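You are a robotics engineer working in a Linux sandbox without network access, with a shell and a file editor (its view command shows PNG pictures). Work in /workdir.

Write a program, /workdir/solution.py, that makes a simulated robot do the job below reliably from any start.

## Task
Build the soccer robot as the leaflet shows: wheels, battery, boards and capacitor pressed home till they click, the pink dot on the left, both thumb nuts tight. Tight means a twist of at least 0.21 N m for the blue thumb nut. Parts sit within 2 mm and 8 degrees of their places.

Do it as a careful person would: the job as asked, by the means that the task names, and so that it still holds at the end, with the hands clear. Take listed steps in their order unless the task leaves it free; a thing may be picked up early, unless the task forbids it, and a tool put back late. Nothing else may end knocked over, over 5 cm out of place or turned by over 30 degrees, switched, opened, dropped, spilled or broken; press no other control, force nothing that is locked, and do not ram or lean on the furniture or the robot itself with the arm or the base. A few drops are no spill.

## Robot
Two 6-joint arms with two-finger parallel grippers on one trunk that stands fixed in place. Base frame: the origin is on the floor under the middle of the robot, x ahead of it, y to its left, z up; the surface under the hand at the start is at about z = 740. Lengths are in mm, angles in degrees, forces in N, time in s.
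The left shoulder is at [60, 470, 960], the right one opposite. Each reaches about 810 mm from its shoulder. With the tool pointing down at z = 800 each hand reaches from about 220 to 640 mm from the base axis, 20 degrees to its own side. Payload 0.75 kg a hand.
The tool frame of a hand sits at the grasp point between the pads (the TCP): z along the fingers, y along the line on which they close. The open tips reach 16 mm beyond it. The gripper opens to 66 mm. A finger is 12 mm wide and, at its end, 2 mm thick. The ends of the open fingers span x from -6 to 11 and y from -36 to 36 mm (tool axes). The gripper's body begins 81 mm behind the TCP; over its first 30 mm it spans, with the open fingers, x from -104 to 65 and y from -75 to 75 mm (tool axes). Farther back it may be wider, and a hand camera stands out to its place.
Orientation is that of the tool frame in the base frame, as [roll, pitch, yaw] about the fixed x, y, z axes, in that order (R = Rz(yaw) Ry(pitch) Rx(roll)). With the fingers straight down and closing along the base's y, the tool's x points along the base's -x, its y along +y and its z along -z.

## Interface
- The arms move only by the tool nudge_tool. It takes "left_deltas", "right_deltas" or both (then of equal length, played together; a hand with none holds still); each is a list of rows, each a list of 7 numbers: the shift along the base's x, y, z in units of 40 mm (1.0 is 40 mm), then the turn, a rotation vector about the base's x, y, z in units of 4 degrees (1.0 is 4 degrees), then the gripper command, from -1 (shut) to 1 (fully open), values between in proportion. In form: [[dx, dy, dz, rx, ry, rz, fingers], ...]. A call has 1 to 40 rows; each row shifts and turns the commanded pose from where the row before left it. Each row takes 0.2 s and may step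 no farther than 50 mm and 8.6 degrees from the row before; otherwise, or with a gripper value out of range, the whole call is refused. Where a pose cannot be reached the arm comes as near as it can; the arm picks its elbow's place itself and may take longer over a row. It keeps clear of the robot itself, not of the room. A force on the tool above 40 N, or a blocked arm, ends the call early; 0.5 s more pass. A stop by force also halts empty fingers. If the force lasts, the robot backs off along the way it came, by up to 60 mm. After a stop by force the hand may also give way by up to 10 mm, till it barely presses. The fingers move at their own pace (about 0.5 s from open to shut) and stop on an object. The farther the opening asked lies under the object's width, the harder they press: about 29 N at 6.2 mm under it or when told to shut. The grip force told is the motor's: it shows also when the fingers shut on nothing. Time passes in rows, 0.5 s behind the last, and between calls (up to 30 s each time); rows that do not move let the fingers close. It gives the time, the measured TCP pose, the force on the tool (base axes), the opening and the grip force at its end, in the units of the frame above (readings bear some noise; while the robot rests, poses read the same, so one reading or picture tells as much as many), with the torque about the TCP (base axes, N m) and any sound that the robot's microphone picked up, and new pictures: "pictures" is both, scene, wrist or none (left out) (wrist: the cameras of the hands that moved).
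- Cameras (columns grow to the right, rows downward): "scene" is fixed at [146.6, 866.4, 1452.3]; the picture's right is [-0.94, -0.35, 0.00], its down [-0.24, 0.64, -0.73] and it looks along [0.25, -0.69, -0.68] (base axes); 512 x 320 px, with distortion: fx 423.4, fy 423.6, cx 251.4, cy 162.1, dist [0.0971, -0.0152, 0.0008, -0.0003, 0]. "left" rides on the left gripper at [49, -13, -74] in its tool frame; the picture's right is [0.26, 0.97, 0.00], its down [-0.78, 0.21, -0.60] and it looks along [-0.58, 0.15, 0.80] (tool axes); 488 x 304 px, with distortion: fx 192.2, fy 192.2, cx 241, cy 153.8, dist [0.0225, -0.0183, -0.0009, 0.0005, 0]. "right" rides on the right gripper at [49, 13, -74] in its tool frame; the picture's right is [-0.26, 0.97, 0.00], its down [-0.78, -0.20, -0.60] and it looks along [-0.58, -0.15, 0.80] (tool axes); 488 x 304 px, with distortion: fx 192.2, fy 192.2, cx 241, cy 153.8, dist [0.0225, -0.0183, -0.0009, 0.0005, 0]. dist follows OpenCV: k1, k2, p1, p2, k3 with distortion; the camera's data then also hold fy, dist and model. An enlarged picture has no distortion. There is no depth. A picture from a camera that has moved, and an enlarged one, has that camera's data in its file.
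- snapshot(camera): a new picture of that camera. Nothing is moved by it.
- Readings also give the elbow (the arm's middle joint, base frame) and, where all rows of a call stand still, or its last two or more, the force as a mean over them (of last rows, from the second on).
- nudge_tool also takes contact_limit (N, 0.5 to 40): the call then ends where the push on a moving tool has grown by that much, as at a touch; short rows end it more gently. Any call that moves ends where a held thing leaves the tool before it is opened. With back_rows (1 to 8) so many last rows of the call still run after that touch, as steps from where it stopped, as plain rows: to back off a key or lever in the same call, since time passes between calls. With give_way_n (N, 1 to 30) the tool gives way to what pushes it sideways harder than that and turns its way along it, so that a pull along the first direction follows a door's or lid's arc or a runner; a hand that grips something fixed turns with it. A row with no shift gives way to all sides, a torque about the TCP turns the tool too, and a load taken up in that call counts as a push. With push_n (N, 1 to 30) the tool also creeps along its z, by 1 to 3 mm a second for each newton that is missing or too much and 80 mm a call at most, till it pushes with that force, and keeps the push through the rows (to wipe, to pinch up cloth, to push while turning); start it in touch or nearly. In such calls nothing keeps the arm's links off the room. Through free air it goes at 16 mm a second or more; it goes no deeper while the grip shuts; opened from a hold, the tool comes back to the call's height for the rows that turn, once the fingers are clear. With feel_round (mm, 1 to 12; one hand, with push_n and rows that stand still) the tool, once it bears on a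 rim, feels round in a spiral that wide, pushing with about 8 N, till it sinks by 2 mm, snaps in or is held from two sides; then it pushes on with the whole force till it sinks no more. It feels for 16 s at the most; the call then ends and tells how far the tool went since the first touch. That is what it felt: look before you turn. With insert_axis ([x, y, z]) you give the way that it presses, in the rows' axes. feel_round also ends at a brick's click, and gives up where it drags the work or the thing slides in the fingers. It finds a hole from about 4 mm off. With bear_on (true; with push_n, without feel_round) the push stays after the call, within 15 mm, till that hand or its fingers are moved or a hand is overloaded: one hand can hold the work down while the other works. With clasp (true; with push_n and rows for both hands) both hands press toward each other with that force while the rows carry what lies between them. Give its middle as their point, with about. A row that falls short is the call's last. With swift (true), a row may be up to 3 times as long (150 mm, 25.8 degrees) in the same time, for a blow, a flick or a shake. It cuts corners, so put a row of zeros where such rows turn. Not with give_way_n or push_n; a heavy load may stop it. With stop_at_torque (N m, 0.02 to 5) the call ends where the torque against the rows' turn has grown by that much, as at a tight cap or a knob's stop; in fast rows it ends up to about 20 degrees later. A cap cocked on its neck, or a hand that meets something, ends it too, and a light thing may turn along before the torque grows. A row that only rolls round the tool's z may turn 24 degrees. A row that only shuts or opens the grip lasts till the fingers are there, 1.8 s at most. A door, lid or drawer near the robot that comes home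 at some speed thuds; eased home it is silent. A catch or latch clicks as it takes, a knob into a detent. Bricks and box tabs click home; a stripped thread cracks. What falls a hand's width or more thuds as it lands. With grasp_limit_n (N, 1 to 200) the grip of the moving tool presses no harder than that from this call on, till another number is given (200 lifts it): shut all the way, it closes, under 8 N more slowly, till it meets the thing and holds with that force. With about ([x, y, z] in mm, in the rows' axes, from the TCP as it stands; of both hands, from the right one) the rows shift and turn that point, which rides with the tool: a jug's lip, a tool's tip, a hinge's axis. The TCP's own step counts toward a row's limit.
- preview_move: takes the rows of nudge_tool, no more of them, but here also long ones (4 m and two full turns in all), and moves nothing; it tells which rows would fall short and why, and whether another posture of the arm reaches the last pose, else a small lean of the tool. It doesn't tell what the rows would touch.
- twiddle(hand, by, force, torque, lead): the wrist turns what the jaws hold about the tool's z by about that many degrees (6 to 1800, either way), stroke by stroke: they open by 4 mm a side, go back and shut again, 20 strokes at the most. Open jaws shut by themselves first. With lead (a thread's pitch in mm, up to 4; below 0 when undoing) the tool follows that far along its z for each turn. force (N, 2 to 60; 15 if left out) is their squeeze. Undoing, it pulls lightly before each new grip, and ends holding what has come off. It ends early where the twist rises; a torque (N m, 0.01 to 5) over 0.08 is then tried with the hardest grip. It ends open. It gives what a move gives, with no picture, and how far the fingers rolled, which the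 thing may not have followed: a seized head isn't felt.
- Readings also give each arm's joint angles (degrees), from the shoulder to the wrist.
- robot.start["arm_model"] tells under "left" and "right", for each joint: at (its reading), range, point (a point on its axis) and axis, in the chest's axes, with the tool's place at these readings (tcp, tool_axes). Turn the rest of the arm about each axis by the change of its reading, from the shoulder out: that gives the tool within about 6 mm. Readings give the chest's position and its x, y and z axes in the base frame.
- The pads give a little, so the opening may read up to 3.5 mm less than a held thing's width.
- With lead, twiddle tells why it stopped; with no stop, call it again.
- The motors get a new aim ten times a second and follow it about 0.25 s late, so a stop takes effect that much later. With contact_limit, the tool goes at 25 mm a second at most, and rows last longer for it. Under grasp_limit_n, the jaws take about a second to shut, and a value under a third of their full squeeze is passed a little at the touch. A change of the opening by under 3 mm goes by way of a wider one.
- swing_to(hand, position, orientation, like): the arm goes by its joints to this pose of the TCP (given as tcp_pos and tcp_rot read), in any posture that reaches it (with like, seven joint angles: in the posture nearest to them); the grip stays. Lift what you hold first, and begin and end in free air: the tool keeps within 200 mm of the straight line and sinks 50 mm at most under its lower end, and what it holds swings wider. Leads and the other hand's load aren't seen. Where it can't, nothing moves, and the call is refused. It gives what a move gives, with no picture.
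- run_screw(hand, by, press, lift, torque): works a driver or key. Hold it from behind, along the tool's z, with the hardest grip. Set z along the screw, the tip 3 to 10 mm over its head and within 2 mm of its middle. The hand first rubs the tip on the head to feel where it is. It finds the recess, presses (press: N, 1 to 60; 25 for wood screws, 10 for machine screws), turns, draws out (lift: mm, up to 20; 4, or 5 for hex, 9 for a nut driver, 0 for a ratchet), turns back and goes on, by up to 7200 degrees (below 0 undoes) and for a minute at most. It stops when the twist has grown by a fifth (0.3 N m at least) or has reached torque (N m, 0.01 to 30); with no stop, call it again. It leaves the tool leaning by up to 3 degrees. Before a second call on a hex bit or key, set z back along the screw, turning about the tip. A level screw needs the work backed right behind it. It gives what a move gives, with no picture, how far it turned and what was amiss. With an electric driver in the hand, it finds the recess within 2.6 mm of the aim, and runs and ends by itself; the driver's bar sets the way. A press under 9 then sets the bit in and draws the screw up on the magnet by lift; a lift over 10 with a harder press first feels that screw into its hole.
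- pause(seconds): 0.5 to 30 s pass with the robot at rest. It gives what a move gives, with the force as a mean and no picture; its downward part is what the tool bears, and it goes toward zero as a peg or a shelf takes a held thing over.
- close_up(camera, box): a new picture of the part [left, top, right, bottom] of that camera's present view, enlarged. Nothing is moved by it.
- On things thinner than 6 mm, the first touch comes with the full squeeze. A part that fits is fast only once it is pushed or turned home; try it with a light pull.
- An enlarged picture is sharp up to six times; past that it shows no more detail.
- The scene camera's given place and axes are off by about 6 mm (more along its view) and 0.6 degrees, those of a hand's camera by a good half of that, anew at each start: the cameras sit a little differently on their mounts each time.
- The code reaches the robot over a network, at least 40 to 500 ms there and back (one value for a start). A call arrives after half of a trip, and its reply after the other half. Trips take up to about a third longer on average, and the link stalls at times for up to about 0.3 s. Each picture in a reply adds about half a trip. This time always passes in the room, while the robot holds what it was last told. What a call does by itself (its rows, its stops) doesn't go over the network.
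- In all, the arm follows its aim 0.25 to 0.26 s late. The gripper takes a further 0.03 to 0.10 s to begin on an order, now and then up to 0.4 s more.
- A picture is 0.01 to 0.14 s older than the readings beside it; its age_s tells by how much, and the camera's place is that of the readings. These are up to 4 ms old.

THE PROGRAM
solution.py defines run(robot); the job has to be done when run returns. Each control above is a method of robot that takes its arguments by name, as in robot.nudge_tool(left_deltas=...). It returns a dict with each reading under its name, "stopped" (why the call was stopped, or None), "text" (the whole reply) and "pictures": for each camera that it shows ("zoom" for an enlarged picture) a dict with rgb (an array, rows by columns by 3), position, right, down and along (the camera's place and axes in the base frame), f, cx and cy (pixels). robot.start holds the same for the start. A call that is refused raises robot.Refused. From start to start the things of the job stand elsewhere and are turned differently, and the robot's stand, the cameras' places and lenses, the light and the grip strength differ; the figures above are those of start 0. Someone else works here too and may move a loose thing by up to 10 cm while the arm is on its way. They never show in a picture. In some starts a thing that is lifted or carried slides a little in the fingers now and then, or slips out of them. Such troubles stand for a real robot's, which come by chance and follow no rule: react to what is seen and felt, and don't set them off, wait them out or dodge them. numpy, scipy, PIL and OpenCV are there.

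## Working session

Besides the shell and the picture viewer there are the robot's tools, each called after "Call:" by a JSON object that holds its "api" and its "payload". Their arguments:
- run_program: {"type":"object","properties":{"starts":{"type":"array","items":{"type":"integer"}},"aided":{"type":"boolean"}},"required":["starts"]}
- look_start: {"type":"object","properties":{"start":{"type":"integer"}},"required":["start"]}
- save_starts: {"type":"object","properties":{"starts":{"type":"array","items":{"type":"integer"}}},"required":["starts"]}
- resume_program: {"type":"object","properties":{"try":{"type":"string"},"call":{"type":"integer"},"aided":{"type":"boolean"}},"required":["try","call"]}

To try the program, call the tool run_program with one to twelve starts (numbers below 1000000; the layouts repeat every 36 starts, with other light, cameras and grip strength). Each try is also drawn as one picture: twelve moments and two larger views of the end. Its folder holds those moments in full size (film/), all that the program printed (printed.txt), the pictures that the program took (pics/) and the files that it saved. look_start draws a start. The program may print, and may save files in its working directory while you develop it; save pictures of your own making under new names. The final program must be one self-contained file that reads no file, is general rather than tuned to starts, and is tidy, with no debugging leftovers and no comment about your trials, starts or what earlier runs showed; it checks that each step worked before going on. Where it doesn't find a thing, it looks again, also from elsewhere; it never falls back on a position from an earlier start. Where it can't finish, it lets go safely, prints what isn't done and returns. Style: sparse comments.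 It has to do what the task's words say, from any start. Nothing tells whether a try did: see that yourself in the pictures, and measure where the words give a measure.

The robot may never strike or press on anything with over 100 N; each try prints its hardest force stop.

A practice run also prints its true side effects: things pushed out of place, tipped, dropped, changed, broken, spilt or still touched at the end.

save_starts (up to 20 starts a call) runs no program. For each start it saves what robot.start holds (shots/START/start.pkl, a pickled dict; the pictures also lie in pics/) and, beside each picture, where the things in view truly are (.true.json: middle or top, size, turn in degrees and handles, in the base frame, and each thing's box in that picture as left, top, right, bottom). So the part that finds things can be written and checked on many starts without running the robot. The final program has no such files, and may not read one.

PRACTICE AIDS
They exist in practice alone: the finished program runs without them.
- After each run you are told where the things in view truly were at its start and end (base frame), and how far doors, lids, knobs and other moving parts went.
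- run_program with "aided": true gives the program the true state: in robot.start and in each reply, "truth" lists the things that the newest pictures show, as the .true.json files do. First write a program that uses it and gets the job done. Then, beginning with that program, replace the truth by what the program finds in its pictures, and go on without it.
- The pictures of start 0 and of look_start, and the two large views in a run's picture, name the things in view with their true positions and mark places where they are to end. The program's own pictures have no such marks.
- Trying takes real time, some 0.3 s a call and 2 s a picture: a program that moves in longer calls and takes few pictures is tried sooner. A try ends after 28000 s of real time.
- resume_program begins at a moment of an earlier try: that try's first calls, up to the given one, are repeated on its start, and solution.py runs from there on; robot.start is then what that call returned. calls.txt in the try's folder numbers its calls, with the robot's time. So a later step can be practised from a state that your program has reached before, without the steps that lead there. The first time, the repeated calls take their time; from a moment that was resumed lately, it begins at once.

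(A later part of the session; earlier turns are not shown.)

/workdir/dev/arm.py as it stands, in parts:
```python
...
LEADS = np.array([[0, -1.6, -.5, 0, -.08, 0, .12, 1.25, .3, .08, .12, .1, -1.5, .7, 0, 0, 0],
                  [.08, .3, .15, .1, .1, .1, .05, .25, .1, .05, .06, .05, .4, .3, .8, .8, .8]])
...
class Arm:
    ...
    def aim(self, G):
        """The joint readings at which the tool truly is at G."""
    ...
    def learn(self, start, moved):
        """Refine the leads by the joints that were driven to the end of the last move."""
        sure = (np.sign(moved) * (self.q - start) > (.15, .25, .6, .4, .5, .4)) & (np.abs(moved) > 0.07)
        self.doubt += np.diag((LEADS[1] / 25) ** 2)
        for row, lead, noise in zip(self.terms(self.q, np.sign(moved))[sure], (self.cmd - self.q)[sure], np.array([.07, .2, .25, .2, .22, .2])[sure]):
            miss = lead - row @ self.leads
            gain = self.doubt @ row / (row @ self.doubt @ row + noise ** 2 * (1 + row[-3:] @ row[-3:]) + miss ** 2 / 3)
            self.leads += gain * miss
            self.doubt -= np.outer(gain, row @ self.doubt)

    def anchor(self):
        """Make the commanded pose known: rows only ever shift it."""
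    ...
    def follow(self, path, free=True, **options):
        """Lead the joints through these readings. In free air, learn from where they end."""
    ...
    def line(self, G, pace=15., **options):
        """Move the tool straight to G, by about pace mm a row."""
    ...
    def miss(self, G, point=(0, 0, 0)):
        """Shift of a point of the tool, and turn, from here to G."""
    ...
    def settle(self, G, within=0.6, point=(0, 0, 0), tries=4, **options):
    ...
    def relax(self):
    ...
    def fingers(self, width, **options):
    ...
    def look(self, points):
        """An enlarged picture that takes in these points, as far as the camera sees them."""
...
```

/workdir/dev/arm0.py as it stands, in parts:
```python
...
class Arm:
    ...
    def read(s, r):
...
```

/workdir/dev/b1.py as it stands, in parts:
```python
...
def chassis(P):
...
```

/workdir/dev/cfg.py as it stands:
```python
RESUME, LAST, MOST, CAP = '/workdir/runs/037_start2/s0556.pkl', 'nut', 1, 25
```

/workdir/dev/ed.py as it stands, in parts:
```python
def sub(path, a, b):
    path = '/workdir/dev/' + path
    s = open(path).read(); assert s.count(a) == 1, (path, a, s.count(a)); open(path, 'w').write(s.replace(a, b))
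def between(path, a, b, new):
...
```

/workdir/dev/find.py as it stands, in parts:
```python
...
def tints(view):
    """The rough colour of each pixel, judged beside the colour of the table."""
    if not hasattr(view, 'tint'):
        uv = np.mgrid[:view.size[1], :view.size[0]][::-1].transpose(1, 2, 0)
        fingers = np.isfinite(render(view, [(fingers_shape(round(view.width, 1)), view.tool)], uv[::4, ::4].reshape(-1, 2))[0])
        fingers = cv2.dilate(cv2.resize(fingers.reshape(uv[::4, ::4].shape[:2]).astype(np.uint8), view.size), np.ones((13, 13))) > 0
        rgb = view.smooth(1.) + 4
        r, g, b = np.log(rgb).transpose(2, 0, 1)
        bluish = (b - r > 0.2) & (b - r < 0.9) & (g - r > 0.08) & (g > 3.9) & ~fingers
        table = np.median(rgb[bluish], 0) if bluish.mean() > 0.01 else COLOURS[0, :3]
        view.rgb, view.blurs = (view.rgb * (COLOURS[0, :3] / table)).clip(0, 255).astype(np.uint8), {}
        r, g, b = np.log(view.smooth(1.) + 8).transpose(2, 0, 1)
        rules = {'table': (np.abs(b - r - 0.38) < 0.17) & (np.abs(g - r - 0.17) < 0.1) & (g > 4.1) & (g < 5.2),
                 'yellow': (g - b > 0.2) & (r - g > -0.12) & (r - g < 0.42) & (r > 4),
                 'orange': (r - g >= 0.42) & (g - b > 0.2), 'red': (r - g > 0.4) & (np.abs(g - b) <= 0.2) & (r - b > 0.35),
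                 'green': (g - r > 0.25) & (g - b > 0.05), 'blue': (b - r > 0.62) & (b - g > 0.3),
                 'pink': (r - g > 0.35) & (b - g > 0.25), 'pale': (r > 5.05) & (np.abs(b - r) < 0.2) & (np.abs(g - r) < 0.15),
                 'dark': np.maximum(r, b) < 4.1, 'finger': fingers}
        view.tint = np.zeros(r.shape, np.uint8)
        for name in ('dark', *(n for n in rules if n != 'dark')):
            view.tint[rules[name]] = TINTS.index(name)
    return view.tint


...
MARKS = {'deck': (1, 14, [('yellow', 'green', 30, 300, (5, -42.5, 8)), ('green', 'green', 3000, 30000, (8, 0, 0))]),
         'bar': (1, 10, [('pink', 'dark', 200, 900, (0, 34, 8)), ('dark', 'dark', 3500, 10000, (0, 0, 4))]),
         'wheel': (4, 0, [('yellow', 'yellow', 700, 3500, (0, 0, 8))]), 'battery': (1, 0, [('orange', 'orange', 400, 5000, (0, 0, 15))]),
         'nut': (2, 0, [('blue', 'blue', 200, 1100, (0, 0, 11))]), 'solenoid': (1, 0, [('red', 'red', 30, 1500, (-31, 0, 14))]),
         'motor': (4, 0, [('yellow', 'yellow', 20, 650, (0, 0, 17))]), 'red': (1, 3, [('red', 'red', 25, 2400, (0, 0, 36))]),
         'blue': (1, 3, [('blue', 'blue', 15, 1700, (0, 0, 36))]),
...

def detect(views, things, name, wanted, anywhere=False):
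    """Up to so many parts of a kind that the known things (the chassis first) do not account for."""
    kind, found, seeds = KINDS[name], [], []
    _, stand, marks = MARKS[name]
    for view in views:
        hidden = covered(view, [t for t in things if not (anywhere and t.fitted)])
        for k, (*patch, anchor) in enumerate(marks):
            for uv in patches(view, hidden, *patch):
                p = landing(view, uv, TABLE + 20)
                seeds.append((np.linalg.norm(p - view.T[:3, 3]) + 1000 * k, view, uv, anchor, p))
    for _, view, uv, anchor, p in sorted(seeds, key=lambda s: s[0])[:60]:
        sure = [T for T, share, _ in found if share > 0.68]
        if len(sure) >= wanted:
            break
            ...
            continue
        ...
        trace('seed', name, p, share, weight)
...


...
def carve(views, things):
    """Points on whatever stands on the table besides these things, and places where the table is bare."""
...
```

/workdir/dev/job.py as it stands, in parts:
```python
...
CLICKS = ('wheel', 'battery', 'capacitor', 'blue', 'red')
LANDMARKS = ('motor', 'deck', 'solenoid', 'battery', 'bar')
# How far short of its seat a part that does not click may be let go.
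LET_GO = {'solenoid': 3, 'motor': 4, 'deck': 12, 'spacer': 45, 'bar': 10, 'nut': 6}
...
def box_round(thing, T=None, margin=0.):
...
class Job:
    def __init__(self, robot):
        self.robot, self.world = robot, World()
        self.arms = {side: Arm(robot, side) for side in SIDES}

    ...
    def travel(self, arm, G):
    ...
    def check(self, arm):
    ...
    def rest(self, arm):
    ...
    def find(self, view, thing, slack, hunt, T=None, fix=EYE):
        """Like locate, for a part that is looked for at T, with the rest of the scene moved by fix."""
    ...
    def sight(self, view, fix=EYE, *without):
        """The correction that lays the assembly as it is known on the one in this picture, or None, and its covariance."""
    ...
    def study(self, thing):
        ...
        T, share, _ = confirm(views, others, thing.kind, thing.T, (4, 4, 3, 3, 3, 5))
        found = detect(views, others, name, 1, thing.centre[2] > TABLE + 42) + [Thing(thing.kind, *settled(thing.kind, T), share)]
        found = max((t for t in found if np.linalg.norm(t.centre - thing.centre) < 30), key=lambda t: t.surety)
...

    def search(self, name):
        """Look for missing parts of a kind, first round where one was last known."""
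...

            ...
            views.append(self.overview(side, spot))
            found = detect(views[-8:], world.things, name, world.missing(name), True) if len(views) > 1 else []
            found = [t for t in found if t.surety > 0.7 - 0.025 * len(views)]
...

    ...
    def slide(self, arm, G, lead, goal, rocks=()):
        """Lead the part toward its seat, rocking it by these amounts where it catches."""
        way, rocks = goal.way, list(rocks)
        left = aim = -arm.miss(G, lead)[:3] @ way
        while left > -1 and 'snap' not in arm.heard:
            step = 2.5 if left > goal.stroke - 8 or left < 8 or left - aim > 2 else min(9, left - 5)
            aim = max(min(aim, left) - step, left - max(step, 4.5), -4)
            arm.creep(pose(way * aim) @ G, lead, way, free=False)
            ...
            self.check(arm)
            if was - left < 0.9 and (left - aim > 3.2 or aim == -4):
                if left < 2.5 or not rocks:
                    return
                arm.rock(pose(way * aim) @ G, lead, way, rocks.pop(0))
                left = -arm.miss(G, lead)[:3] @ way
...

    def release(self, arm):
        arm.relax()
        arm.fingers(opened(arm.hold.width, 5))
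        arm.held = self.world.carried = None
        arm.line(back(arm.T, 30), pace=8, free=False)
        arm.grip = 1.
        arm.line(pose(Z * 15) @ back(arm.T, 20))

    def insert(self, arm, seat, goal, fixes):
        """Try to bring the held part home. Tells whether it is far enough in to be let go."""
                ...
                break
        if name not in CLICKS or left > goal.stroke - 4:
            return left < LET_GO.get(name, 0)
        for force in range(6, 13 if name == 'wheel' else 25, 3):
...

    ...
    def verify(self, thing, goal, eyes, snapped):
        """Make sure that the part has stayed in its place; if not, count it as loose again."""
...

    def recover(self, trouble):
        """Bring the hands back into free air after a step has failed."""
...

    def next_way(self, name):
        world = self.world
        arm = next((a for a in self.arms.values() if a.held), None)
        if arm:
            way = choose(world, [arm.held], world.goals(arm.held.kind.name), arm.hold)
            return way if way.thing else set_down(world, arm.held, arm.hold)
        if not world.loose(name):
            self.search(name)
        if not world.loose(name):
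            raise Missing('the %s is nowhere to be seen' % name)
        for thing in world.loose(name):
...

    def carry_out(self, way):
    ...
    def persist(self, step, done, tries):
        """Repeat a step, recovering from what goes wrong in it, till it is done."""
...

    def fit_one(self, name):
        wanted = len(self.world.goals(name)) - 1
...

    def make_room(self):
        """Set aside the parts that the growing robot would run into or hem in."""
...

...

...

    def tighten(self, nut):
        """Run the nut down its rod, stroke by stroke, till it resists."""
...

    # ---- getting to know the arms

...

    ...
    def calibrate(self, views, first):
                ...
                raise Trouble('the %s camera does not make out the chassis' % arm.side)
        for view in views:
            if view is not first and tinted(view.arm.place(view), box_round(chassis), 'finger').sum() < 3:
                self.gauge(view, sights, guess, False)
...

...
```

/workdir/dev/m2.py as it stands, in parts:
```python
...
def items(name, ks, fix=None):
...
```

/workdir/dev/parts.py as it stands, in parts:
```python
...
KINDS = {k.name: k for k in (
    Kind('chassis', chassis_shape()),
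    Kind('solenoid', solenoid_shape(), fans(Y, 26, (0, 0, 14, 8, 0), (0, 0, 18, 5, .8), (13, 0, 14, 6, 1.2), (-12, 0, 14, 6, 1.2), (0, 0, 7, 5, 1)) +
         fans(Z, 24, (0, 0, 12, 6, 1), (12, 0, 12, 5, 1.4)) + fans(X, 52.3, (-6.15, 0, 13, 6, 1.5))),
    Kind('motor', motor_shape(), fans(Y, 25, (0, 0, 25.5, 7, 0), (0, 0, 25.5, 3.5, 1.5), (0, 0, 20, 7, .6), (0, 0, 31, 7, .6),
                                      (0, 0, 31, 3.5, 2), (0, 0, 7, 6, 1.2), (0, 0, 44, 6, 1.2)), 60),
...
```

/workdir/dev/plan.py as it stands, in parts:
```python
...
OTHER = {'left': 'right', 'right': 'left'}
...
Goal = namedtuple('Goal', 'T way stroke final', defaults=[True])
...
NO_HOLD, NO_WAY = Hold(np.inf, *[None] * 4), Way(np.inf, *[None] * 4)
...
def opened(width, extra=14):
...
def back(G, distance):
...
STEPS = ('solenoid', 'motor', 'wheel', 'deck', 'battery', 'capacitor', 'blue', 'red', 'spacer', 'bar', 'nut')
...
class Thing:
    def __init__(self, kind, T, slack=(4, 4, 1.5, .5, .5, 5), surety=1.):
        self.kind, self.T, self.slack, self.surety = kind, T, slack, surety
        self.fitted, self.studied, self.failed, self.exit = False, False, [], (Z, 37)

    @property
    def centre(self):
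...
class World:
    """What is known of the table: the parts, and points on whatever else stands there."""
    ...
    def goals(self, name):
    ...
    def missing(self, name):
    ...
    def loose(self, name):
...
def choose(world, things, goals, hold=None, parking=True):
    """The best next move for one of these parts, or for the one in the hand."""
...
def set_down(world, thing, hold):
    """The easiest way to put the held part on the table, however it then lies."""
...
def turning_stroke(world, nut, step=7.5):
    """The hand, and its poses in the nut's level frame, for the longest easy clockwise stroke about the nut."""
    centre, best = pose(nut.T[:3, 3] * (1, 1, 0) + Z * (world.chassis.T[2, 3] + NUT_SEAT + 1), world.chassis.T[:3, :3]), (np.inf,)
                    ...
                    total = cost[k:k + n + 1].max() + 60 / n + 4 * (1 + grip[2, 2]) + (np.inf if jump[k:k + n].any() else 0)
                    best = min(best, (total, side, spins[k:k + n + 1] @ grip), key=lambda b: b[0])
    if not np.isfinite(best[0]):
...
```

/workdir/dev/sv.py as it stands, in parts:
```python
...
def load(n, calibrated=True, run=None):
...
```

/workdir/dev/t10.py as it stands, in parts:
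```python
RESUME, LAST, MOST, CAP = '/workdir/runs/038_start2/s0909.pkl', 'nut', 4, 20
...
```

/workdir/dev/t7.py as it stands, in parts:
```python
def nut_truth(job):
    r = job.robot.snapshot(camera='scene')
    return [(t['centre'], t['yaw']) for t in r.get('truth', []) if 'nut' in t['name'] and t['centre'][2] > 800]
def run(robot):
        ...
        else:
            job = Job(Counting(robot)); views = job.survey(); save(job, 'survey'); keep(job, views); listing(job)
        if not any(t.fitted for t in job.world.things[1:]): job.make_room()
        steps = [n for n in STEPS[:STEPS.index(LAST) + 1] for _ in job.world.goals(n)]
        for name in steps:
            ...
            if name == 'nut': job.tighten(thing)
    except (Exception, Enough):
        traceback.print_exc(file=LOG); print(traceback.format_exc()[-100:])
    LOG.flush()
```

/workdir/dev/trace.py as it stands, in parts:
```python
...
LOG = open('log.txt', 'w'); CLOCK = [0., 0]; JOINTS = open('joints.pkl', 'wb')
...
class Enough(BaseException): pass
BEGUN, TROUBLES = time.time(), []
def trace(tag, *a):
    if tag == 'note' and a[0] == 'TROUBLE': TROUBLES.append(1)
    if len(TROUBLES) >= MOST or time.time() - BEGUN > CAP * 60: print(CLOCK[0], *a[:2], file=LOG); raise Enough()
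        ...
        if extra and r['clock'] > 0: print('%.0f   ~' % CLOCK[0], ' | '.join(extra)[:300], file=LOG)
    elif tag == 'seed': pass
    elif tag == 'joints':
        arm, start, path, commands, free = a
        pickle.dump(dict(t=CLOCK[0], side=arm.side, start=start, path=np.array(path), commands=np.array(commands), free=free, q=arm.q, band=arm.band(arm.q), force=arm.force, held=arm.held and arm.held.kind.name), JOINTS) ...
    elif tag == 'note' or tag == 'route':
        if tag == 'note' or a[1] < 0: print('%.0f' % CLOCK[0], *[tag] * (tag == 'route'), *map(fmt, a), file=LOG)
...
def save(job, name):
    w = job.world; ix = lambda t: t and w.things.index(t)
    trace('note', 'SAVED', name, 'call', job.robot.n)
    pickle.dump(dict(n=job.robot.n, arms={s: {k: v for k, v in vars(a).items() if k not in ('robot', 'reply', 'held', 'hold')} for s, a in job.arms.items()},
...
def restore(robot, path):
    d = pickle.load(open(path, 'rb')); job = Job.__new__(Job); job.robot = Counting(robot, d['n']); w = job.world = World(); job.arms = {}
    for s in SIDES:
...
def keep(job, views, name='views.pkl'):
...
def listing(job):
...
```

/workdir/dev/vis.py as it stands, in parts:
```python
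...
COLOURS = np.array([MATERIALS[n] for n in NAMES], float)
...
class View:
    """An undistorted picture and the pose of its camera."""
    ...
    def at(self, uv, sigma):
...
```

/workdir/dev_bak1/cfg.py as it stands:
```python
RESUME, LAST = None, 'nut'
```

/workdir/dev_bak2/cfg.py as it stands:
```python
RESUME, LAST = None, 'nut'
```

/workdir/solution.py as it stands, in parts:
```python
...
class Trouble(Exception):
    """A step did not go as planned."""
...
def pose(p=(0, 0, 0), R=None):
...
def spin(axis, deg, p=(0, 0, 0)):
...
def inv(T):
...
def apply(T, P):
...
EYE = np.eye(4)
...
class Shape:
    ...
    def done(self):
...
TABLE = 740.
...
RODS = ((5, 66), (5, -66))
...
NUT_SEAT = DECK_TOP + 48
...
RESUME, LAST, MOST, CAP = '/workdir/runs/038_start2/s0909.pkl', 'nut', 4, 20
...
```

```bash
cd /workdir && cat dev/ed.py && cat > dev/x.py <<'E'
import sys; sys.path.insert(0,'/workdir/dev')
from ed import *
between('job.py','    def tighten(self, nut):','    # ---- getting to know the arms','''    def close_on(self, arm, nut, start, fix):
        """Look how high the nut stands and bring the open fingers round it. Gives its frame for this arm, and the new fix."""
        view = arm.look(box_round(nut, margin=40))
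        fix = next(f for f in (self.sight(view, fix, nut)[0], fix) if f is not None)
        T, share, _ = self.find(view, nut, (1, 1, 2, .3, .3, .1), 4, fix @ nut.T, fix)
        if share < 0.4:
            T = fix @ nut.T
        nut.T = nut.T @ pose(Z * apply(inv(fix @ nut.T), T[:3, 3]))
        base = pose(T[:3, 3], nut.T[:3, :3])
        arm.settle(base @ start, 1.5, tries=1)
        if np.linalg.norm(arm.miss(base @ start)[:3]) > 3:
            trace('note', 'anchoring', arm.miss(base @ start))
            arm.anchor()
            arm.settle(base @ start, 1.5, tries=2)
        return base, fix

    def wring(self, arm, base, start, span, idle):
        """Turn on in short steps, till soon after the nut resists. Gives the angle turned and the greatest twist."""
        angle, peak, width, twists = 0, 0, arm.width, []
        while angle < span and peak < FIRM and arm.width > width - 1.6:
            angle += 7.5 if peak < SEATED else 3.75
            arm.follow([arm.aim(base @ spin(Z, -angle) @ start)], free=False)
            self.check(arm)
            twists.append(arm.reply[arm.side + '_ft_torque'][2] - idle)
            peak = max(twists)
            if peak >= SEATED:
                span = min(span, angle + 37)
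        trace('note', 'wrung', angle, arm.width, arm.reply[arm.side + '_grip_force'], (100 * np.array(twists)).round().astype(int))
        return angle, peak

    def tighten(self, nut):
        """Run the nut down its rod, stroke by stroke, and turn on till it holds against a good twist."""
        side, start, span = turning_stroke(self.world, nut)
        arm, fix, heights, idle, resisted = self.arms[side], EYE, [], [0.06], 0
        trace('note', 'stroke', side, span, start[:3, 2])
        self.rest(self.arms[OTHER[side]])
        arm.grip = opened(28, 10) / 33 - 1
        self.travel(arm, pose(Z * 25) @ nut.T @ start)
        arm.line(nut.T @ start, pace=6)
        while nut.twist < FIRM and resisted < (3 if nut.twist > TIGHT + 0.03 else 7):
            base, fix = self.close_on(arm, nut, start, fix)
            heights.append(apply(inv(self.world.chassis.T), nut.T[:3, 3])[2] - NUT_SEAT)
            if len(heights) * span > 1400 and heights[-1] > heights[-int(1400 / span)] - 1.2:
                nut.fitted, nut.exit = heights[-1] < 3, (Z, 24)
                raise Trouble('the nut does not run down its thread')
            before = arm.miss(base @ start)
            arm.fingers(0, grasp_limit_n=200 if heights[-1] < 1.1 else 15)
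            if abs(arm.width - 26.3) > 2.5:
                self.back_off(arm)
                self.verify(nut, Goal(nut.T, Z, 10), [arm], False)
                raise Trouble('the nut is not in the grip')
            if heights[-1] < 1.1:
                angle, twist = self.wring(arm, base, start, span, np.median(idle))
                nut.twist, resisted = max(nut.twist, twist), resisted + (twist >= SEATED)
            else:
                angle = span
                arm.follow([arm.aim(base @ spin(Z, -a, -Z * a / 360) @ start) for a in np.arange(7.5, span + 1, 7.5)], free=False)
                self.check(arm)
                idle.append(np.clip(arm.reply[side + '_ft_torque'][2], 0.03, 0.14))
            trace('note', 'turned', '%.2f' % heights[-1], before, arm.force, arm.reply[side + '_ft_torque'], arm.width, nut_truth(self))
            arm.fingers(opened(28, 10), grasp_limit_n=200)
            arm.follow([arm.aim(base @ spin(Z, -a, -Z * angle / 360) @ start) for a in np.linspace(angle, 0, int(angle / 8) + 2)[1:]])
            self.check(arm)
        nut.tightened = True
        self.back_off(arm)

''')
sub('job.py','''# How far short of its seat''','''# Twists (N m) on a thumb nut: one that shows that it is down, the least that is asked, and one that leaves no doubt.
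SEATED, TIGHT, FIRM = 0.13, 0.21, 0.33
# How far short of its seat''')
sub('job.py','''                    arm.relax()
                    arm.fingers(opened(max(arm.width, 33 * arm.grip + 25), 8), grasp_limit_n=200)
                    arm.line(back(arm.T, 35), pace=8, free=False)
                    arm.grip = 1.
                    arm.line(pose(Z * 20) @ back(arm.T, 10), free=False)
''','''                    self.back_off(arm)
''')
sub('job.py','''    def recover(self, trouble):''','''    def back_off(self, arm):
        """Open the fingers and draw them away from whatever is between them."""
        arm.relax()
        arm.fingers(opened(max(arm.width, 33 * arm.grip + 25), 8), grasp_limit_n=200)
        arm.line(back(arm.T, 35), pace=8, free=False)
        arm.grip = 1.
        arm.line(pose(Z * 20) @ back(arm.T, 10), free=False)

    def recover(self, trouble):''')
sub('plan.py','''        self.fitted, self.studied, self.failed, self.exit = False, False, [], (Z, 37)
''','''        self.fitted, self.studied, self.failed, self.exit = False, False, [], (Z, 37)
        self.twist, self.tightened = 0., False
''')
sub('plan.py','''    """The hand, and its poses in the nut's level frame, for the longest easy clockwise stroke about the nut."""''','''    """The hand, its first pose in the nut's frame and the angle for the longest easy clockwise stroke about the nut."""''')
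sub('plan.py','''(total, side, spins[k:k + n + 1] @ grip)''','''(total, side, spins[k] @ pose(-Z) @ grip, n * step)''')
# slide
sub('job.py','''        way, rocks = goal.way, list(rocks)
        left = aim''','''        way, rocks, lag, idle = goal.way, list(rocks), 4.5, arm.force @ goal.way
        left = aim''')
sub('job.py','left - max(step, 4.5), -4)','left - max(step, lag), -4)')
sub('job.py','''            if was - left < 0.9 and (left - aim > 3.2 or aim == -4):
                if left < 2.5 or not rocks:
                    return
''','''            if was - left < 0.9 and (left - aim > lag - 1.3 or aim == -4):
                if arm.force @ way < idle + 2 and lag < 7 and aim > -4:
                    lag += 2
                    continue
                if left < 2.5 or not rocks:
                    return
''')
sub('arm.py','''        self.doubt += np.diag((LEADS[1] / 25) ** 2)
''','''        self.doubt += np.diag((LEADS[1] / np.where(np.arange(len(self.leads)) < 6, 4, 25)) ** 2)
''')
sub('job.py','''        if name not in CLICKS or left > goal.stroke - 4:
''','''        if name not in CLICKS or left > goal.stroke - 4 or np.linalg.norm(np.cross(arm.miss(G, lead)[:3], way)) > 3.5:
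''')
# search
sub('find.py','''def detect(views, things, name, wanted, anywhere=False):
    """Up to so many parts of a kind that the known things (the chassis first) do not account for."""''','''def detect(views, things, name, wanted, anywhere=False, fresh=None, most=60):
    """Up to so many parts of a kind that the known things (the chassis first) do not account for, starting from the fresh views."""''')
sub('find.py','''    for view in views:
        hidden = covered''','''    for view in fresh or views:
        hidden = covered''')
sub('find.py','key=lambda s: s[0])[:60]:','key=lambda s: s[0])[:most]:')
sub('job.py','''detect(views[-8:], world.things, name, world.missing(name), True) if''','''detect(views[-8:], world.things, name, world.missing(name), True, views[-2:], 12) if''')
sub('job.py','''found = detect(views, others, name, 1, thing.centre[2] > TABLE + 42) +''','''found = detect(views, others, name, 1, thing.centre[2] > TABLE + 42, most=10) +''')
between('job.py','    def next_way(self, name):','        if not world.loose(name):\n            raise Missing','''    def next_way(self, name):
        world = self.world
        arm = next((a for a in self.arms.values() if a.held), None)
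        if arm:
            way = choose(world, [arm.held], world.goals(name), arm.hold) if arm.held.kind.name == name else NO_WAY
            return way if way.thing else set_down(world, arm.held, arm.hold)
        if not world.loose(name) and self.searches.count(name) < 5:
            self.searches.append(name)
            self.search(name)
''')
sub('job.py','''        self.robot, self.world = robot, World()
''','''        self.robot, self.world, self.searches = robot, World(), []
''')
between('job.py','    def fit_one(self, name):','    def make_room(self):','''    def advance(self):
        """Make one move toward the first step of the leaflet that is not done."""
        slack = [t for t in self.world.things if t.fitted and t.kind.name == 'nut' and not t.tightened]
        if slack and not self.world.carried:
            return self.tighten(slack[0])
        self.carry_out(self.next_way(next(name for name in STEPS if self.world.goals(name))))

    def undone(self):
        """What is still to be done, one entry for each part."""
        todo = ['fit the ' + name for name in STEPS for _ in self.world.goals(name)]
        return todo + ['tighten the nut'] * (len(RODS) - sum(t.tightened for t in self.world.things))

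    def build(self):
        while self.undone():
            left = len(self.undone())
            self.persist(self.advance, lambda: len(self.undone()) < left, 20)
            trace('step', self)

''')
sub('trace.py',"    elif tag == 'seed': pass\n","    elif tag == 'seed': pass\n    elif tag == 'step':\n        save(a[0], str(len(a[0].undone())))\n        if not a[0].world.goals(LAST) and LAST != 'nut': raise Enough()\n")
sub('trace.py',"w = job.world = World(); job.arms = {}","w = job.world = World(); job.arms = {}; job.searches = []")
between('t7.py',"        steps = [n for","    except (Exception, Enough)","        job.build()\n        for arm in job.arms.values(): job.rest(arm)\n        trace('note', 'FINISHED', *['%.2f' % t.twist for t in job.world.things if t.tightened])\n")
E
./py dev/x.py && ./go nut 038_start2 909 && python3 dev/lint.py solution.py
```

```text
def sub(path, a, b):
    path = '/workdir/dev/' + path
    s = open(path).read(); assert s.count(a) == 1, (path, a, s.count(a)); open(path, 'w').write(s.replace(a, b))
def between(path, a, b, new):
    path = '/workdir/dev/' + path
    s = open(path).read(); i = s.index(a); j = s.index(b, i + len(a)) if b else len(s); open(path, 'w').write(s[:i] + new + s[j:])
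unused: ['overlay']
unknown attrs: set()
```

```bash
cd /workdir && cat > dev/x.py <<'E'
import sys; sys.path.insert(0,'/workdir/dev')
from ed import *
sub('job.py','if len(heights) * span > 1400 and','if not resisted and len(heights) * span > 1400 and')
E
./py dev/x.py && CAP=30 ./go nut 038_start2 909
```

```text
(no output)
```

Call:
{"api": "resume_program", "payload": {"try": "038_start2", "call": 909, "aided": true}}

```text
start 2: the program ran to its end; ended at 1990 s after 214 calls; force stops 0; side effects: bot nut is still touched; picture: runs/041_start2/film.png
truly, at the start (base frame, mm): gear motor middle [518.0, 162.0, 774.0], turned 53.0 degrees; gear motor middle [595.0, 144.0, 774.0], turned 154.0 degrees; gear motor middle [274.0, 104.0, 774.0], turned -96.0 degrees; gear motor middle [274.0, -160.0, 774.0], turned -103.0 degrees; kicker solenoid middle [619.0, 392.0, 752.0], turned -87.0 degrees; green circuit deck middle [533.0, -285.0, 766.0], turned -90.0 degrees; black marker bar middle [314.0, -315.0, 756.0], turned -91.0 degrees; white spacer middle [331.0, -169.0, 760.0], turned -121.0 degrees; white spacer middle [584.0, -63.0, 760.0], turned 129.0 degrees; yellow robot wheel middle [363.0, 109.0, 748.0], turned -85.0 degrees; yellow robot wheel middle [313.0, 190.0, 748.0], turned -15.0 degrees; yellow robot wheel middle [343.0, 281.0, 748.0], turned 164.0 degrees; yellow robot wheel middle [597.0, 259.0, 748.0], turned -93.0 degrees; orange battery middle [555.0, -439.0, 753.0], turned 28.0 degrees; red driver board middle [394.0, -253.0, 768.0], turned -90.0 degrees; blue control board middle [394.0, -329.0, 768.0], turned -90.0 degrees
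truly, at the end (base frame, mm): gear motor middle [496.0, -105.0, 789.0], turned 45.0 degrees; gear motor middle [414.0, -8.0, 789.0], turned -145.0 degrees; kicker solenoid middle [397.0, -60.0, 786.0], turned -90.0 degrees; green circuit deck middle [458.0, -60.0, 811.0], turned -90.0 degrees; black marker bar middle [455.0, -60.0, 849.0], turned -90.0 degrees; white spacer middle [456.0, 6.0, 825.0], turned 25.0 degrees; yellow robot wheel middle [516.0, -125.0, 789.0], turned -135.0 degrees; yellow robot wheel middle [516.0, 5.0, 789.0], turned -45.0 degrees; yellow robot wheel middle [398.0, -136.0, 789.0], turned 145.0 degrees; yellow robot wheel middle [397.0, 16.0, 789.0], turned 35.0 degrees; orange battery middle [454.0, -63.0, 819.0], turned -90.0 degrees; red driver board middle [499.0, -35.0, 829.0], turned -90.0 degrees; blue control board middle [499.0, -89.0, 829.0], turned -90.0 degrees; black capacitor middle [406.0, -34.0, 828.0], turned -89.0 degrees; blue thumb nut middle [455.0, -126.0, 860.0], turned 176.0 degrees; blue thumb nut middle [455.0, 6.0, 865.0], turned -5.0 degrees
                                                                   ^^^^^^^^^^^^^^
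<run_path>.Enough
```

```bash
cd /workdir; W=150 ./tl 041_start2 0 9999 "sight\|find\|aim\|news\|near\|down"
```

```text
1612 stroke right 180.0 [0 0 -1.]
1633 turned 5.70 [-0.5 0.5 -0.7 0.1 -0.1 0.2] [12.9 10.7 -2.5] [-0.25, 0.04, 0.07] 26.2 [([454.0, -126.0, 866.0], 100.0)]
1649 turned 5.06 [0.1 -1.2 -0.4 0.2 0.1 0.3] [12.4 10.5 0.2] [-0.11, 0.14, 0.06] 26.2 [([453.0, -126.0, 865.0], -80.0)]
1665 turned 4.48 [1.1 -0.4 -1.1 0 -0.2 0.1] [11.7 10.2 -2.9] [-0.14, 0.02, 0.04] 26.2 [([453.0, -127.0, 865.0], 101.0)]
1674 anchoring [-0.5 -1.4 -3. -0.1 -0.2 0 ]
1683 turned 4.05 [0.2 -0.3 0.5 -0.2 -0.2 0.1] [5. 5.4 0.3] [0.09, -0.12, 0.04] 26.2 [([453.0, -126.0, 864.0], -79.0)]
1699 turned 3.46 [-0.3 0.4 -0.4 -0.1 0 0.3] [9.8 11.3 1.3] [-0.26, 0.25, 0.05] 26.1 [([454.0, -126.0, 864.0], 101.0)]
1714 turned 3.12 [-0.3 0.7 -0.6 -0.2 -0.1 0.3] [2.9 5. 0 ] [0.02, -0.17, 0.08] 26.1 [([455.0, -126.0, 863.0], -79.0)]
1730 turned 2.67 [-1.9 -1.1 -1.8 -0.4 0 -0.1] [1.2 4. -5.9] [0.0, -0.08, 0.1] 25.9 [([455.0, -126.0, 863.0], 102.0)]
1747 turned 2.01 [-0.1 0.5 -1.5 0 -0.4 0.1] [4.5 6.3 -4.8] [0.08, -0.17, 0.09] 26.2 [([455.0, -126.0, 862.0], -78.0)]
1756 anchoring [-1.2 1. -2.7 -0.2 0 0.3]
1766 turned 1.51 [0 1.2 0.5 0.2 -0.3 0.1] [6.4 7. -0.4] [0.02, -0.18, 0.07] 26.1 [([455.0, -126.0, 862.0], 102.0)]
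1782 turned 1.17 [-0.3 0.5 -1.4 -0.1 -0.2 0.1] [6.6 9.5 -4.3] [-0.15, -0.01, 0.1] 26.2 [([455.0, -126.0, 861.0], -78.0)]
1816 wrung 180.0 25.9 22.1 [-2 -3 -5 -7 -4 1 -1 2 -1 1 -3 -3 -1 -6 1 -2 -2 -6 0 0 -3 -3 -3 -5]
1816 turned 0.67 [-0.8 1. 0.4 -0.2 -0.1 0.2] [8.9 10.9 0 ] [-0.12, 0.31, 0.02] 25.9 [([456.0, -126.0, 861.0], 102.0)]
1851 wrung 180.0 25.9 21.3 [-9 -2 1 -4 -3 -6 -5 2 -4 -4 -3 -2 -5 -2 -5 -7 -1 3 -4 -4 -1 2 -3 3]
1851 turned 0.13 [0.4 1.6 -0.5 0 -0.2 -0.2] [-0.6 2. -3.9] [-0.06, -0.01, 0.1] 25.9 [([456.0, -126.0, 860.0], -79.0)]
1878 wrung 108.8 25.9 21.4 [-2 3 0 0 -1 2 -3 2 2 7 11 15 21 22 27 29 36]
1878 turned -0.12 [-1.9 1.2 -1.4 -0.3 0.2 0.3] [-8.8 -8.1 3.6] [0.1, -0.15, 0.43] 25.9 [([455.0, -126.0, 860.0], 176.0)]
1889 SAVED 2 call 1070
1889 WAY nut left 0.3 True None [-0.3 0 -0.9 6.6 0 18.9]
1908 gripped nut 25.9 28 [-1.4 1. -0.2 0.1 0.3 -0.1]
1910 WAY nut left 0.2 True None [-0.3 -0.1 -0.9 6.1 2.6 18.6]
1924 watch 17 1.6 0.6 1.5 190.0 [83.9 44.5 -31.4] [-10 12.8 -98.7]
1937 left -0.5 [0.2 -0.3 0 0.1 -0.4 0 ] [8.3 -4.8 13.2] 
1944 after [-1.3 -0.1 0 0.2 0.8 0 ] [0.8 0.5 0.4 0.5 0.5 3. ]
1944 SAVED 1 call 1104
1944 stroke left 120.0 [0.5 0.1 -0.9]
1964 turned 5.90 [1.1 -0.2 -0.5 0.2 -0.1 -0.1] [-16.4 13. 0.4] [-0.09, -0.36, 0.12] 26.1 [([455.0, -126.0, 860.0], 176.0), ([455.0, 6.0, 866.0], -147.
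1976 turned 5.47 [0.9 -0.1 0.5 0 0.2 0.3] [-14.9 11.5 0.1] [-0.16, -0.17, 0.21] 26.2 [([455.0, -126.0, 860.0], 176.0), ([455.0, 6.0, 866.0], 103.0)]
1985.0 <<run_path>.Arm object at 0x7f195b8d27b0> {'stopped': None, 'text': "clock: 1989.5\nleft_tcp_pos: [453.9, 6.4, 870.5]\nleft_tcp_rot: [178.6, 27
Traceback (most recent call last):
 File "solution.py", line 2656, in run
 job.build()
 ~~~~~~~~~^^
 File "solution.py", line 2395, in build
 self.persist(self.advance, lambda: len(self.undone()) < left, 20)
 ~~~~~~~~~~~~^^^^^^^^^^^^^^^^^^^^^^^^^^^^^^^^^^^^^^^^^^^^^^^^^^^^^
 File "solution.py", line 2368, in persist
 step()
 ~~~~^^
 File "solution.py", line 2384, in advance
 return self.tighten(slack[0])
 ~~~~~~~~~~~~^^^^^^^^^^
 File "solution.py", line 2468, in tighten
 File "solution.py", line 872, in follow
 self.send(commands + commands[-1:], **options)
 ~~~~~~~~~^^^^^^^^^^^^^^^^^^^^^^^^^^^^^^^^^^^^^
 File "solution.py", line 853, in send
 self.take(self.robot.nudge_tool(**{self.side + '_deltas': rows[k:k + 40]}, **options))
 ~~~~~~~~~^^^^^^^^^^^^^^^^^^^^^^^^^^^^^^^^^^^^^^^^^^^^^^^^^^^^^^^^^^^^^^^^^^^^^^^^^^^^^
 File "solution.py", line 777, in take
 trace('reply', self, reply)
 ~~~~~^^^^^^^^^^^^^^^^^^^^^^
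 File "solution.py", line 2590, in trace
 if len(TROUBLES) >= MOST or time.time() - BEGUN > CAP * 60: print(CLOCK[0], *a[:2], file=LOG); raise Enough()
 ^^^^^^^^^^^^^^
<run_path>.Enough
```

```bash
cd /workdir; ls -l --time-style=full-iso runs/041_start2 | awk '{print $7, $9}' | sed 's/\.[0-9]* / /' | sed -n '2,200p' | awk 'NR%6==0' | tr '\n' ' '; echo; head -3 runs/041_start2/calls.txt; tail -2 runs/041_start2/calls.txt; ps aux --sort=-%cpu | head -5 | cut -c1-150; nproc; uptime
```

```text
07:13:59 f005.pkl 07:16:03 f011.pkl 07:17:35 f017.pkl 07:20:47 f023.pkl 07:25:31 f029.pkl 07:25:57 f035.pkl 07:26:02 f041.pkl 07:26:44 f047.pkl 07:28:09 f053.pkl 07:28:35 printed.txt 
1 0.8 s swing_to
2 6.5 s nudge_tool
3 7.3 s swing_to
1122 1985.0 s nudge_tool
1123 1989.5 s nudge_tool
USER       PID %CPU %MEM    VSZ   RSS TTY      STAT START   TIME COMMAND
root         1  0.3  0.3  67388 14116 ?        S<Ll Dec23   2:36 /process_api --firecracker-init --addr 0.0.0.0:2024 --max-ws-buffer-size 32768 --bloc
root        43  0.0  0.0      0     0 ?        SN   Dec23   0:08 [khugepaged]
root       444  0.0  0.0   5564  1112 ?        Sl   Dec23   0:04 line_io_tools/binary_backend --uid 1000 --gid 1000 --startup-timeout 60 --env {"AWS_C
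2
 07:46:37 up 11:56,  0 users,  load average: 0.02, 0.01, 0.00
```

```bash
cd /workdir && for r in runs/035_*; do echo $r $(ls -l --time-style=full-iso $r/f001.pkl $r/views.pkl $r/printed.txt | awk '{print substr($7,1,8)}' | sort) $(tail -1 $r/calls.txt) $(grep "SAVED survey" $r/log.txt); done; free -m; df -h /workdir | tail -1; du -sh runs
```

```text
runs/035_start0 02:21:12 02:25:26 02:59:46 728 1708.8 s close_up 226 SAVED survey call 122
runs/035_start1 02:20:41 02:24:51 02:51:45 711 1358.4 s nudge_tool 179 SAVED survey call 123
runs/035_start2 02:21:09 02:24:57 03:00:58 840 1728.0 s close_up 169 SAVED survey call 121
runs/035_start3 02:20:42 02:25:04 02:40:21 393 774.4 s close_up 181 SAVED survey call 122
runs/035_start4 02:20:43 02:27:28 02:43:30 580 958.6 s close_up 257 SAVED survey call 172
runs/035_start5 02:20:44 02:27:31 04:27:55 1267 5120.8 s close_up 324 SAVED survey call 173
               total        used        free      shared  buff/cache   available
Mem:            3984         247        3823          13          76        3737
Swap:              0           0           0
/dev/vda        252G  2.8G   79G   4% /
1.4G	runs
```

```bash
cd /workdir && cat dev/sv.py | head -40; sed -n 1,75p dev/vis.py
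```

```text
exec(open('/workdir/dev/tools.py').read())
import os
def load(n, calibrated=True, run=None):
    run = run or os.environ.get('RUN') or sorted(glob.glob(f'/workdir/runs/*_start{n}/views.pkl'))[-1].split('/')[3][:3]
    d = pickle.load(open(f'/workdir/runs/{run}_start{n}/views.pkl', 'rb')); s = pickle.load(open(f'/workdir/runs/{run}_start{n}/s{d["n"]:04d}.pkl', 'rb'))
    A = {}
    for side in SIDES:
        a = A[side] = Arm.__new__(Arm); vars(a).update(s['arms'][side]); a.held = None
        if not calibrated: a.errors = 0 * a.errors; a.mount = a.nominal
    views = []
    for r in d['views']:
        im = cv2.imdecode(r['rgb'], 1)
        if run == '030': im = joined(joined(im[:304, :488], im[:304, 488:], 1), joined(im[304:, :488], im[304:, 488:], 1), 0).clip(0, 255).astype(np.uint8)
        v = View(dict(rgb=im, f=r['f'], cx=r['c'][0], cy=r['c'][1], right=X, down=Y, along=Z, position=0 * X))
        v.arm, v.q, v.width = A[r['side']], r['q'], r['width']; views.append(v.arm.place(v))
    return views, s['things'][0][1]['T']
def closeups(n, run='031'):
    d = pickle.load(open(f'/workdir/runs/{run}_start{n}/close.pkl', 'rb')); V, C = load(n, run=run); A = {v.arm.side: v.arm for v in V}; views = []
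    s = pickle.load(open(f'/workdir/runs/{run}_start{n}/s{d["n"]:04d}.pkl', 'rb'))
    for r in d['views']:
        v = View(dict(rgb=cv2.imdecode(r['rgb'], 1), f=r['f'], cx=r['c'][0], cy=r['c'][1], right=X, down=Y, along=Z, position=0 * X))
        v.arm, v.q, v.width = A[r['side']], r['q'], r['width']; views.append(v.arm.place(v))
    return views, [Thing(KINDS[k], t['T']) for k, t in s['things']]
def world_of(run, call=None):
    f = sorted(glob.glob(f'/workdir/runs/{run}/s0*.pkl'))[0] if call is None else f'/workdir/runs/{run}/s{call:04d}.pkl'
    d = pickle.load(open(f, 'rb')); w = World()
    for name, v in d['things']:
        t = Thing(KINDS[name], None); vars(t).update(v); w.things.append(t)
        if name == 'chassis': w.chassis = t
    vars(w).update(d['world']); return w


# ---------------------------------------------------------------- shapes and pictures

# Colour of each material, and how far that colour can be trusted (metal mirrors its surroundings).
MATERIALS = {
    'table': (105, 125, 155, 1), 'black': (32, 30, 33, 1), 'mat': (58, 55, 60, 1), 'plate': (150, 143, 153, 1),
    'brass': (120, 98, 50, 1), 'steel': (115, 115, 125, 0), 'green': (42, 92, 66, 1), 'yellow': (190, 150, 35, 1),
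    'red': (140, 42, 48, 1), 'blue': (35, 75, 160, 1), 'orange': (195, 85, 35, 1), 'white': (185, 178, 180, 1),
    'pink': (215, 90, 165, 1), 'lime': (55, 165, 75, 1), 'beige': (145, 135, 132, 1), 'hole': (28, 28, 32, 1),
    'nylon': (140, 140, 150, 0), 'sheen': (80, 130, 200, 0), 'any': (105, 115, 130, 0), 'finger': (25, 25, 27, 1)}
NAMES = list(MATERIALS)
COLOURS = np.array([MATERIALS[n] for n in NAMES], float)
EYE = np.eye(4)


def thin(P, gap):
    return P[np.unique(np.round(P / gap).astype(np.int64) @ (1, 10 ** 4, 10 ** 8), return_index=True)[1]]


class Shape:
    """A rigid body made of convex hulls and cylinders."""

    def __init__(self):
        self.hulls, self.segs, self.cyls, self.corners = [], [], [], []

    def hull(self, points, mat, T=EYE, edges=True):
        points = apply(T, points)
        h = ConvexHull(points)
        eq = h.equations
        planes = eq[np.unique(np.round(eq, 4) + 0., axis=0, return_index=True)[1]]
        self.hulls.append((np.resize(planes, (max(8, len(planes)), 4)), NAMES.index(mat)))
        self.corners.append(points)
        found = {tuple(sorted(np.delete(h.simplices[i], k))) for i in range(len(eq)) for k in range(3)
                 if eq[i, :3] @ eq[h.neighbors[i, k], :3] < 0.93}
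        if edges:
            self.segs += [points[list(e)] for e in sorted(found)]

    def prism(self, outline, z0, z1, mat, T=EYE, edges=True):
        self.hull([(x, y, z) for z in (z0, z1) for x, y in outline], mat, T, edges)

    def box(self, x0, x1, y0, y1, z0, z1, mat, T=EYE, edges=True):
        self.prism([(x0, y0), (x1, y0), (x1, y1), (x0, y1)], z0, z1, mat, T, edges)

    def cyl(self, r, z0, z1, mat, T=EYE, edges='bts'):
        """A cylinder along z; edges names which of bottom rim, top rim and sides may be looked for."""
        self.cyls.append((T @ pose((0, 0, z0)), r, z1 - z0, NAMES.index(mat), edges))
        ring = np.radians(np.arange(0, 360, 30))
        self.corners.append(apply(T, [(r * np.cos(a), r * np.sin(a), z) for z in (z0, z1) for a in ring]))

    def dot(self, r, x, y, z, mat, T=EYE):
        self.cyl(r, z - 0.05, z + 0.05, mat, T @ pose((x, y, 0)), 't')

    def done(self):
        self.groups = [(np.array([p for p, _ in self.hulls if len(p) == n], np.float32), np.array([m for p, m in self.hulls if len(p) == n]))
                       for n in {len(p) for p, _ in self.hulls}]
        if self.cyls:
            T, r, h, materials = (np.array([c[k] for c in self.cyls]) for k in range(4))
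            self.drums = T, r[:, None].astype(np.float32), h[:, None].astype(np.float32), materials
        self.segs = np.array(self.segs).reshape(-1, 2, 3)
        self.tips = points = np.vstack(self.corners)
        self.lo, self.hi = points.min(0), points.max(0)
        self.mid = (self.lo + self.hi) / 2
        self.radius = np.linalg.norm(points - self.mid, axis=1).max()
        return self

    def cast(self, eye, rays):
        """Distance, material and normal of the first surface along each unit ray."""
        n = len(rays)
        depth, mat, normal = np.full(n, np.inf), np.zeros(n, int), np.zeros((n, 3))
        to = self.mid - eye
        near = np.flatnonzero(to @ to - np.maximum(rays @ to, 0) ** 2 <= self.radius ** 2)
        if not len(near):
            return depth, mat, normal
        D = rays[near]
```

```bash
cd /workdir && cat > dev/x2.py <<'E'
import resource,time
rss=lambda:resource.getrusage(0).ru_maxrss//1024
exec(open('/workdir/dev/sv.py').read())
print('import',rss()); t=time.time()
V,C=load(5); print(len(V),V[0].rgb.shape,rss())
things=[Thing(KINDS['chassis'],C)]
for name,(count,*_) in MARKS.items(): things+=detect(V,things,name,count)
print(rss(),time.time()-t,[(k,v.dtype,v.shape) for k,v in V[0].blurs.items()]); carve(V,things); print(rss(),time.time()-t)
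E
./py dev/x2.py; grep -n "def smooth" -A8 dev/vis.py; head -12 dev/tools.py | cut -c1-200
```

```text
import 153
22 (616, 976, 3) 153
492 22.78406000137329 [(1.0, dtype('float32'), (616, 976, 3)), (0.5, dtype('float32'), (616, 976, 3))]
492 23.006883144378662
166:    def smooth(self, sigma):
167-        if sigma not in self.blurs:
168-            self.blurs[sigma] = cv2.GaussianBlur(self.rgb.astype(np.float32), (0, 0), sigma)
169-        return self.blurs[sigma]
170-
171-    def at(self, uv, sigma):
172-        flat = np.asarray(uv, np.float32).reshape(len(uv), -1, 2)
173-        got = cv2.remap(self.smooth(sigma), flat[..., 0], flat[..., 1], cv2.INTER_LINEAR, borderMode=cv2.BORDER_REPLICATE)
174-        return got.reshape(*np.shape(uv)[:-1], 3)
import pickle, glob, sys, time, json
def trace(*a, **k): pass
for f in ('kin', 'vis', 'parts', 'arm', 'plan', 'find', 'job'):
    exec(compile(open(f'/workdir/dev/{f}.py').read(), f'/workdir/dev/{f}.py', 'exec'))
np.set_printoptions(precision=2, suppress=True, linewidth=200)

def overlay(view, things, k=2, others=(), text=''):
    im = cv2.resize(view.rgb[..., ::-1], None, fx=k, fy=k, interpolation=cv2.INTER_CUBIC)
    im = (255 * (im / 255.) ** 0.7).astype(np.uint8)
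    for i, (shape, T) in enumerate(things):
        e = Edges(view, shape, T, list(others) + things[:i] + things[i + 1:], gap=3, most=3000)
        if not len(e.P): continue
```

```bash
cd /workdir && cat > dev/x.py <<'E'
import sys; sys.path.insert(0,'/workdir/dev')
from ed import *
between('job.py','    def wring(self','    def tighten(self','''    def wring(self, arm, base, start, span, idle):
        """Turn on in short steps. Gives the angle turned, the greatest twist and whether the pads rode over the nut's corners."""
        angle, widths, twists, slipped = 0, [arm.width], [0], False
        while angle < span and max(twists) < FIRM and arm.width > widths[0] - 1.6:
            angle += 7.5 if twists[-1] < SEATED else 3.75
            arm.follow([arm.aim(base @ spin(Z, -angle) @ start)], free=False)
            self.check(arm)
            twists.append(arm.reply[arm.side + '_ft_torque'][2] - idle)
            widths.append(arm.width)
            if max(twists) > SEATED and (arm.width > min(widths) + 0.5 or arm.width < widths[0] - 1.3):
                span, slipped = min(span, angle + 30), True
        trace('note', 'wrung', angle, np.ptp(widths), slipped, arm.reply[arm.side + '_grip_force'], (100 * np.array(twists)).round().astype(int))
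        return angle, max(twists), slipped

''')
sub('job.py','while nut.twist < FIRM and resisted < (3 if nut.twist > TIGHT + 0.03 else 7):','while resisted < (3 if nut.twist > TIGHT + 0.05 else 6):')
sub('job.py','''                angle, twist = self.wring(arm, base, start, span, np.median(idle))
                nut.twist, resisted = max(nut.twist, twist), resisted + (twist >= SEATED)
''','''                angle, twist, slipped = self.wring(arm, base, start, span, np.median(idle))
                nut.twist, resisted = max(nut.twist, twist), resisted + (1.5 if twist >= FIRM else slipped)
''')
sub('job.py','if not resisted and len(heights) * span > 1400 and heights[-1] > heights[-int(1400 / span)] - 1.2:','if len(heights) * span > 1400 + 800 * resisted and heights[-1] > heights[-int(1400 / span)] - 1.2 and (not resisted or len(heights) > 60):')
sub('job.py','if len(heights) * span > 1400 + 800 * resisted and heights[-1] > heights[-int(1400 / span)] - 1.2 and (not resisted or len(heights) > 60):','if len(heights) > 70 or not resisted and len(heights) * span > 1400 and heights[-1] > heights[-int(1400 / span)] - 1.2:')
sub('job.py','0.03, 0.14))','0.03, 0.2))')
between('vis.py','    def smooth(self, sigma):','    def at(self','''    @lru_cache(8)
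    def smooth(self, sigma):
        return cv2.GaussianBlur(self.rgb.astype(np.float32), (0, 0), sigma)

''')
sub('find.py','''        view.rgb, view.blurs = (view.rgb * (COLOURS[0, :3] / table)).clip(0, 255).astype(np.uint8), {}
''','''        view.rgb = (view.rgb * (COLOURS[0, :3] / table)).clip(0, 255).astype(np.uint8)
        View.smooth.cache_clear()
''')
sub('trace.py',"if not a[0].world.goals(LAST) and LAST != 'nut': raise Enough()","if LAST != 'all' and not a[0].world.goals(LAST): raise Enough()")
sub('trace.py',"print(CLOCK[0], *a[:2], file=LOG); raise Enough()","print(CLOCK[0], 'ENOUGH', *a[:2] * (tag == 'note'), file=LOG); raise Enough()")
sub('trace.py',"BEGUN, TROUBLES = time.time(), []\ndef trace(tag, *a):\n","BEGUN, TROUBLES = [], []\ndef trace(tag, *a):\n    BEGUN.append(time.time()); del BEGUN[1:]\n")
sub('trace.py',"time.time() - BEGUN > CAP","time.time() - BEGUN[0] > CAP")
sub('trace.py',"trace('note', 'SAVED', name, 'call', job.robot.n)","import resource; trace('note', 'SAVED', name, 'call', job.robot.n, 'min %.0f cpu %.0f rss %d' % ((time.time() - BEGUN[0]) / 60, time.process_time(), resource.getrusage(0).ru_maxrss // 1024))")
sub('t7.py',"    except (Exception, Enough):\n        traceback.print_exc(file=LOG); print(traceback.format_exc()[-100:])","    except Enough: pass\n    except Exception:\n        traceback.print_exc(file=LOG); print(traceback.format_exc()[-100:])")
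sub('t7.py',"keep(job, views); listing(job)","keep(job, views); listing(job); del views")
sub('t7.py',"    r = job.robot.snapshot(camera='scene')\n    return [(t['centre'], t['yaw']) for t in r.get('truth', []) if 'nut' in t['name'] and t['centre'][2] > 800]","    return ''")
E
./py dev/x.py; grep -n "blurs" dev/{vis,find,arm,job}.py; sed -i 's/self.blurs = {}/pass/' /dev/null; grep -n "class View" -A12 dev/vis.py
```

```text
dev/vis.py:164:        self.blurs, self.on_table = {}, True
149:class View:
150-    """An undistorted picture and the pose of its camera."""
151-
152-    def __init__(self, pic, T=None):
153-        self.f, self.c = float(pic['f']), np.array([pic['cx'], pic['cy']], float)
154-        rgb = np.ascontiguousarray(pic['rgb'])
155-        if pic.get('dist') is not None:
156-            K = np.array([[self.f, 0, self.c[0]], [0, self.f, self.c[1]], [0, 0, 1]])
157-            maps = cv2.initUndistortRectifyMap(K, np.asarray(pic['dist'], float), None, K, rgb.shape[1::-1], cv2.CV_32FC1)
158-            rgb = cv2.remap(rgb, *maps, cv2.INTER_CUBIC, borderMode=cv2.BORDER_REPLICATE)
159-        self.rgb = rgb
160-        self.size = np.array(rgb.shape[1::-1])
161-        u, _, v = np.linalg.svd(np.array([pic['right'], pic['down'], pic['along']], float).T)sed: couldn't edit /dev/null: not a regular file
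```

```bash
cd /workdir && sed -i 's/self.blurs, self.on_table = {}, True/self.on_table = True/' dev/vis.py && ./py dev/x2.py 2>&1 | tail -3; CAP=55 MOST=4 ./go bar && python3 dev/lint.py solution.py
```

```text
    print(rss(),time.time()-t,[(k,v.dtype,v.shape) for k,v in V[0].blurs.items()]); carve(V,things); print(rss(),time.time()-t)
                                                              ^^^^^^^^^^
AttributeError: 'View' object has no attribute 'blurs'
unused: ['overlay']
unknown attrs: set()
```

```bash
cd /workdir && sed -i 's/,\[(k,v.dtype,v.shape) for k,v in V\[0\].blurs.items()\]//' dev/x2.py && ./py dev/x2.py 2>&1 | tail -3; cat dev/cfg.py
```

```text
22 (616, 976, 3) 153
231 36.98412561416626
231 37.38128399848938
RESUME, LAST, MOST, CAP = None, 'bar', 4, 55
```

```bash
cd /workdir && sed -i 's/@lru_cache(8)/@lru_cache(16)/' dev/vis.py && CAP=55 MOST=4 ./go bar
```

```text
(no output)
```

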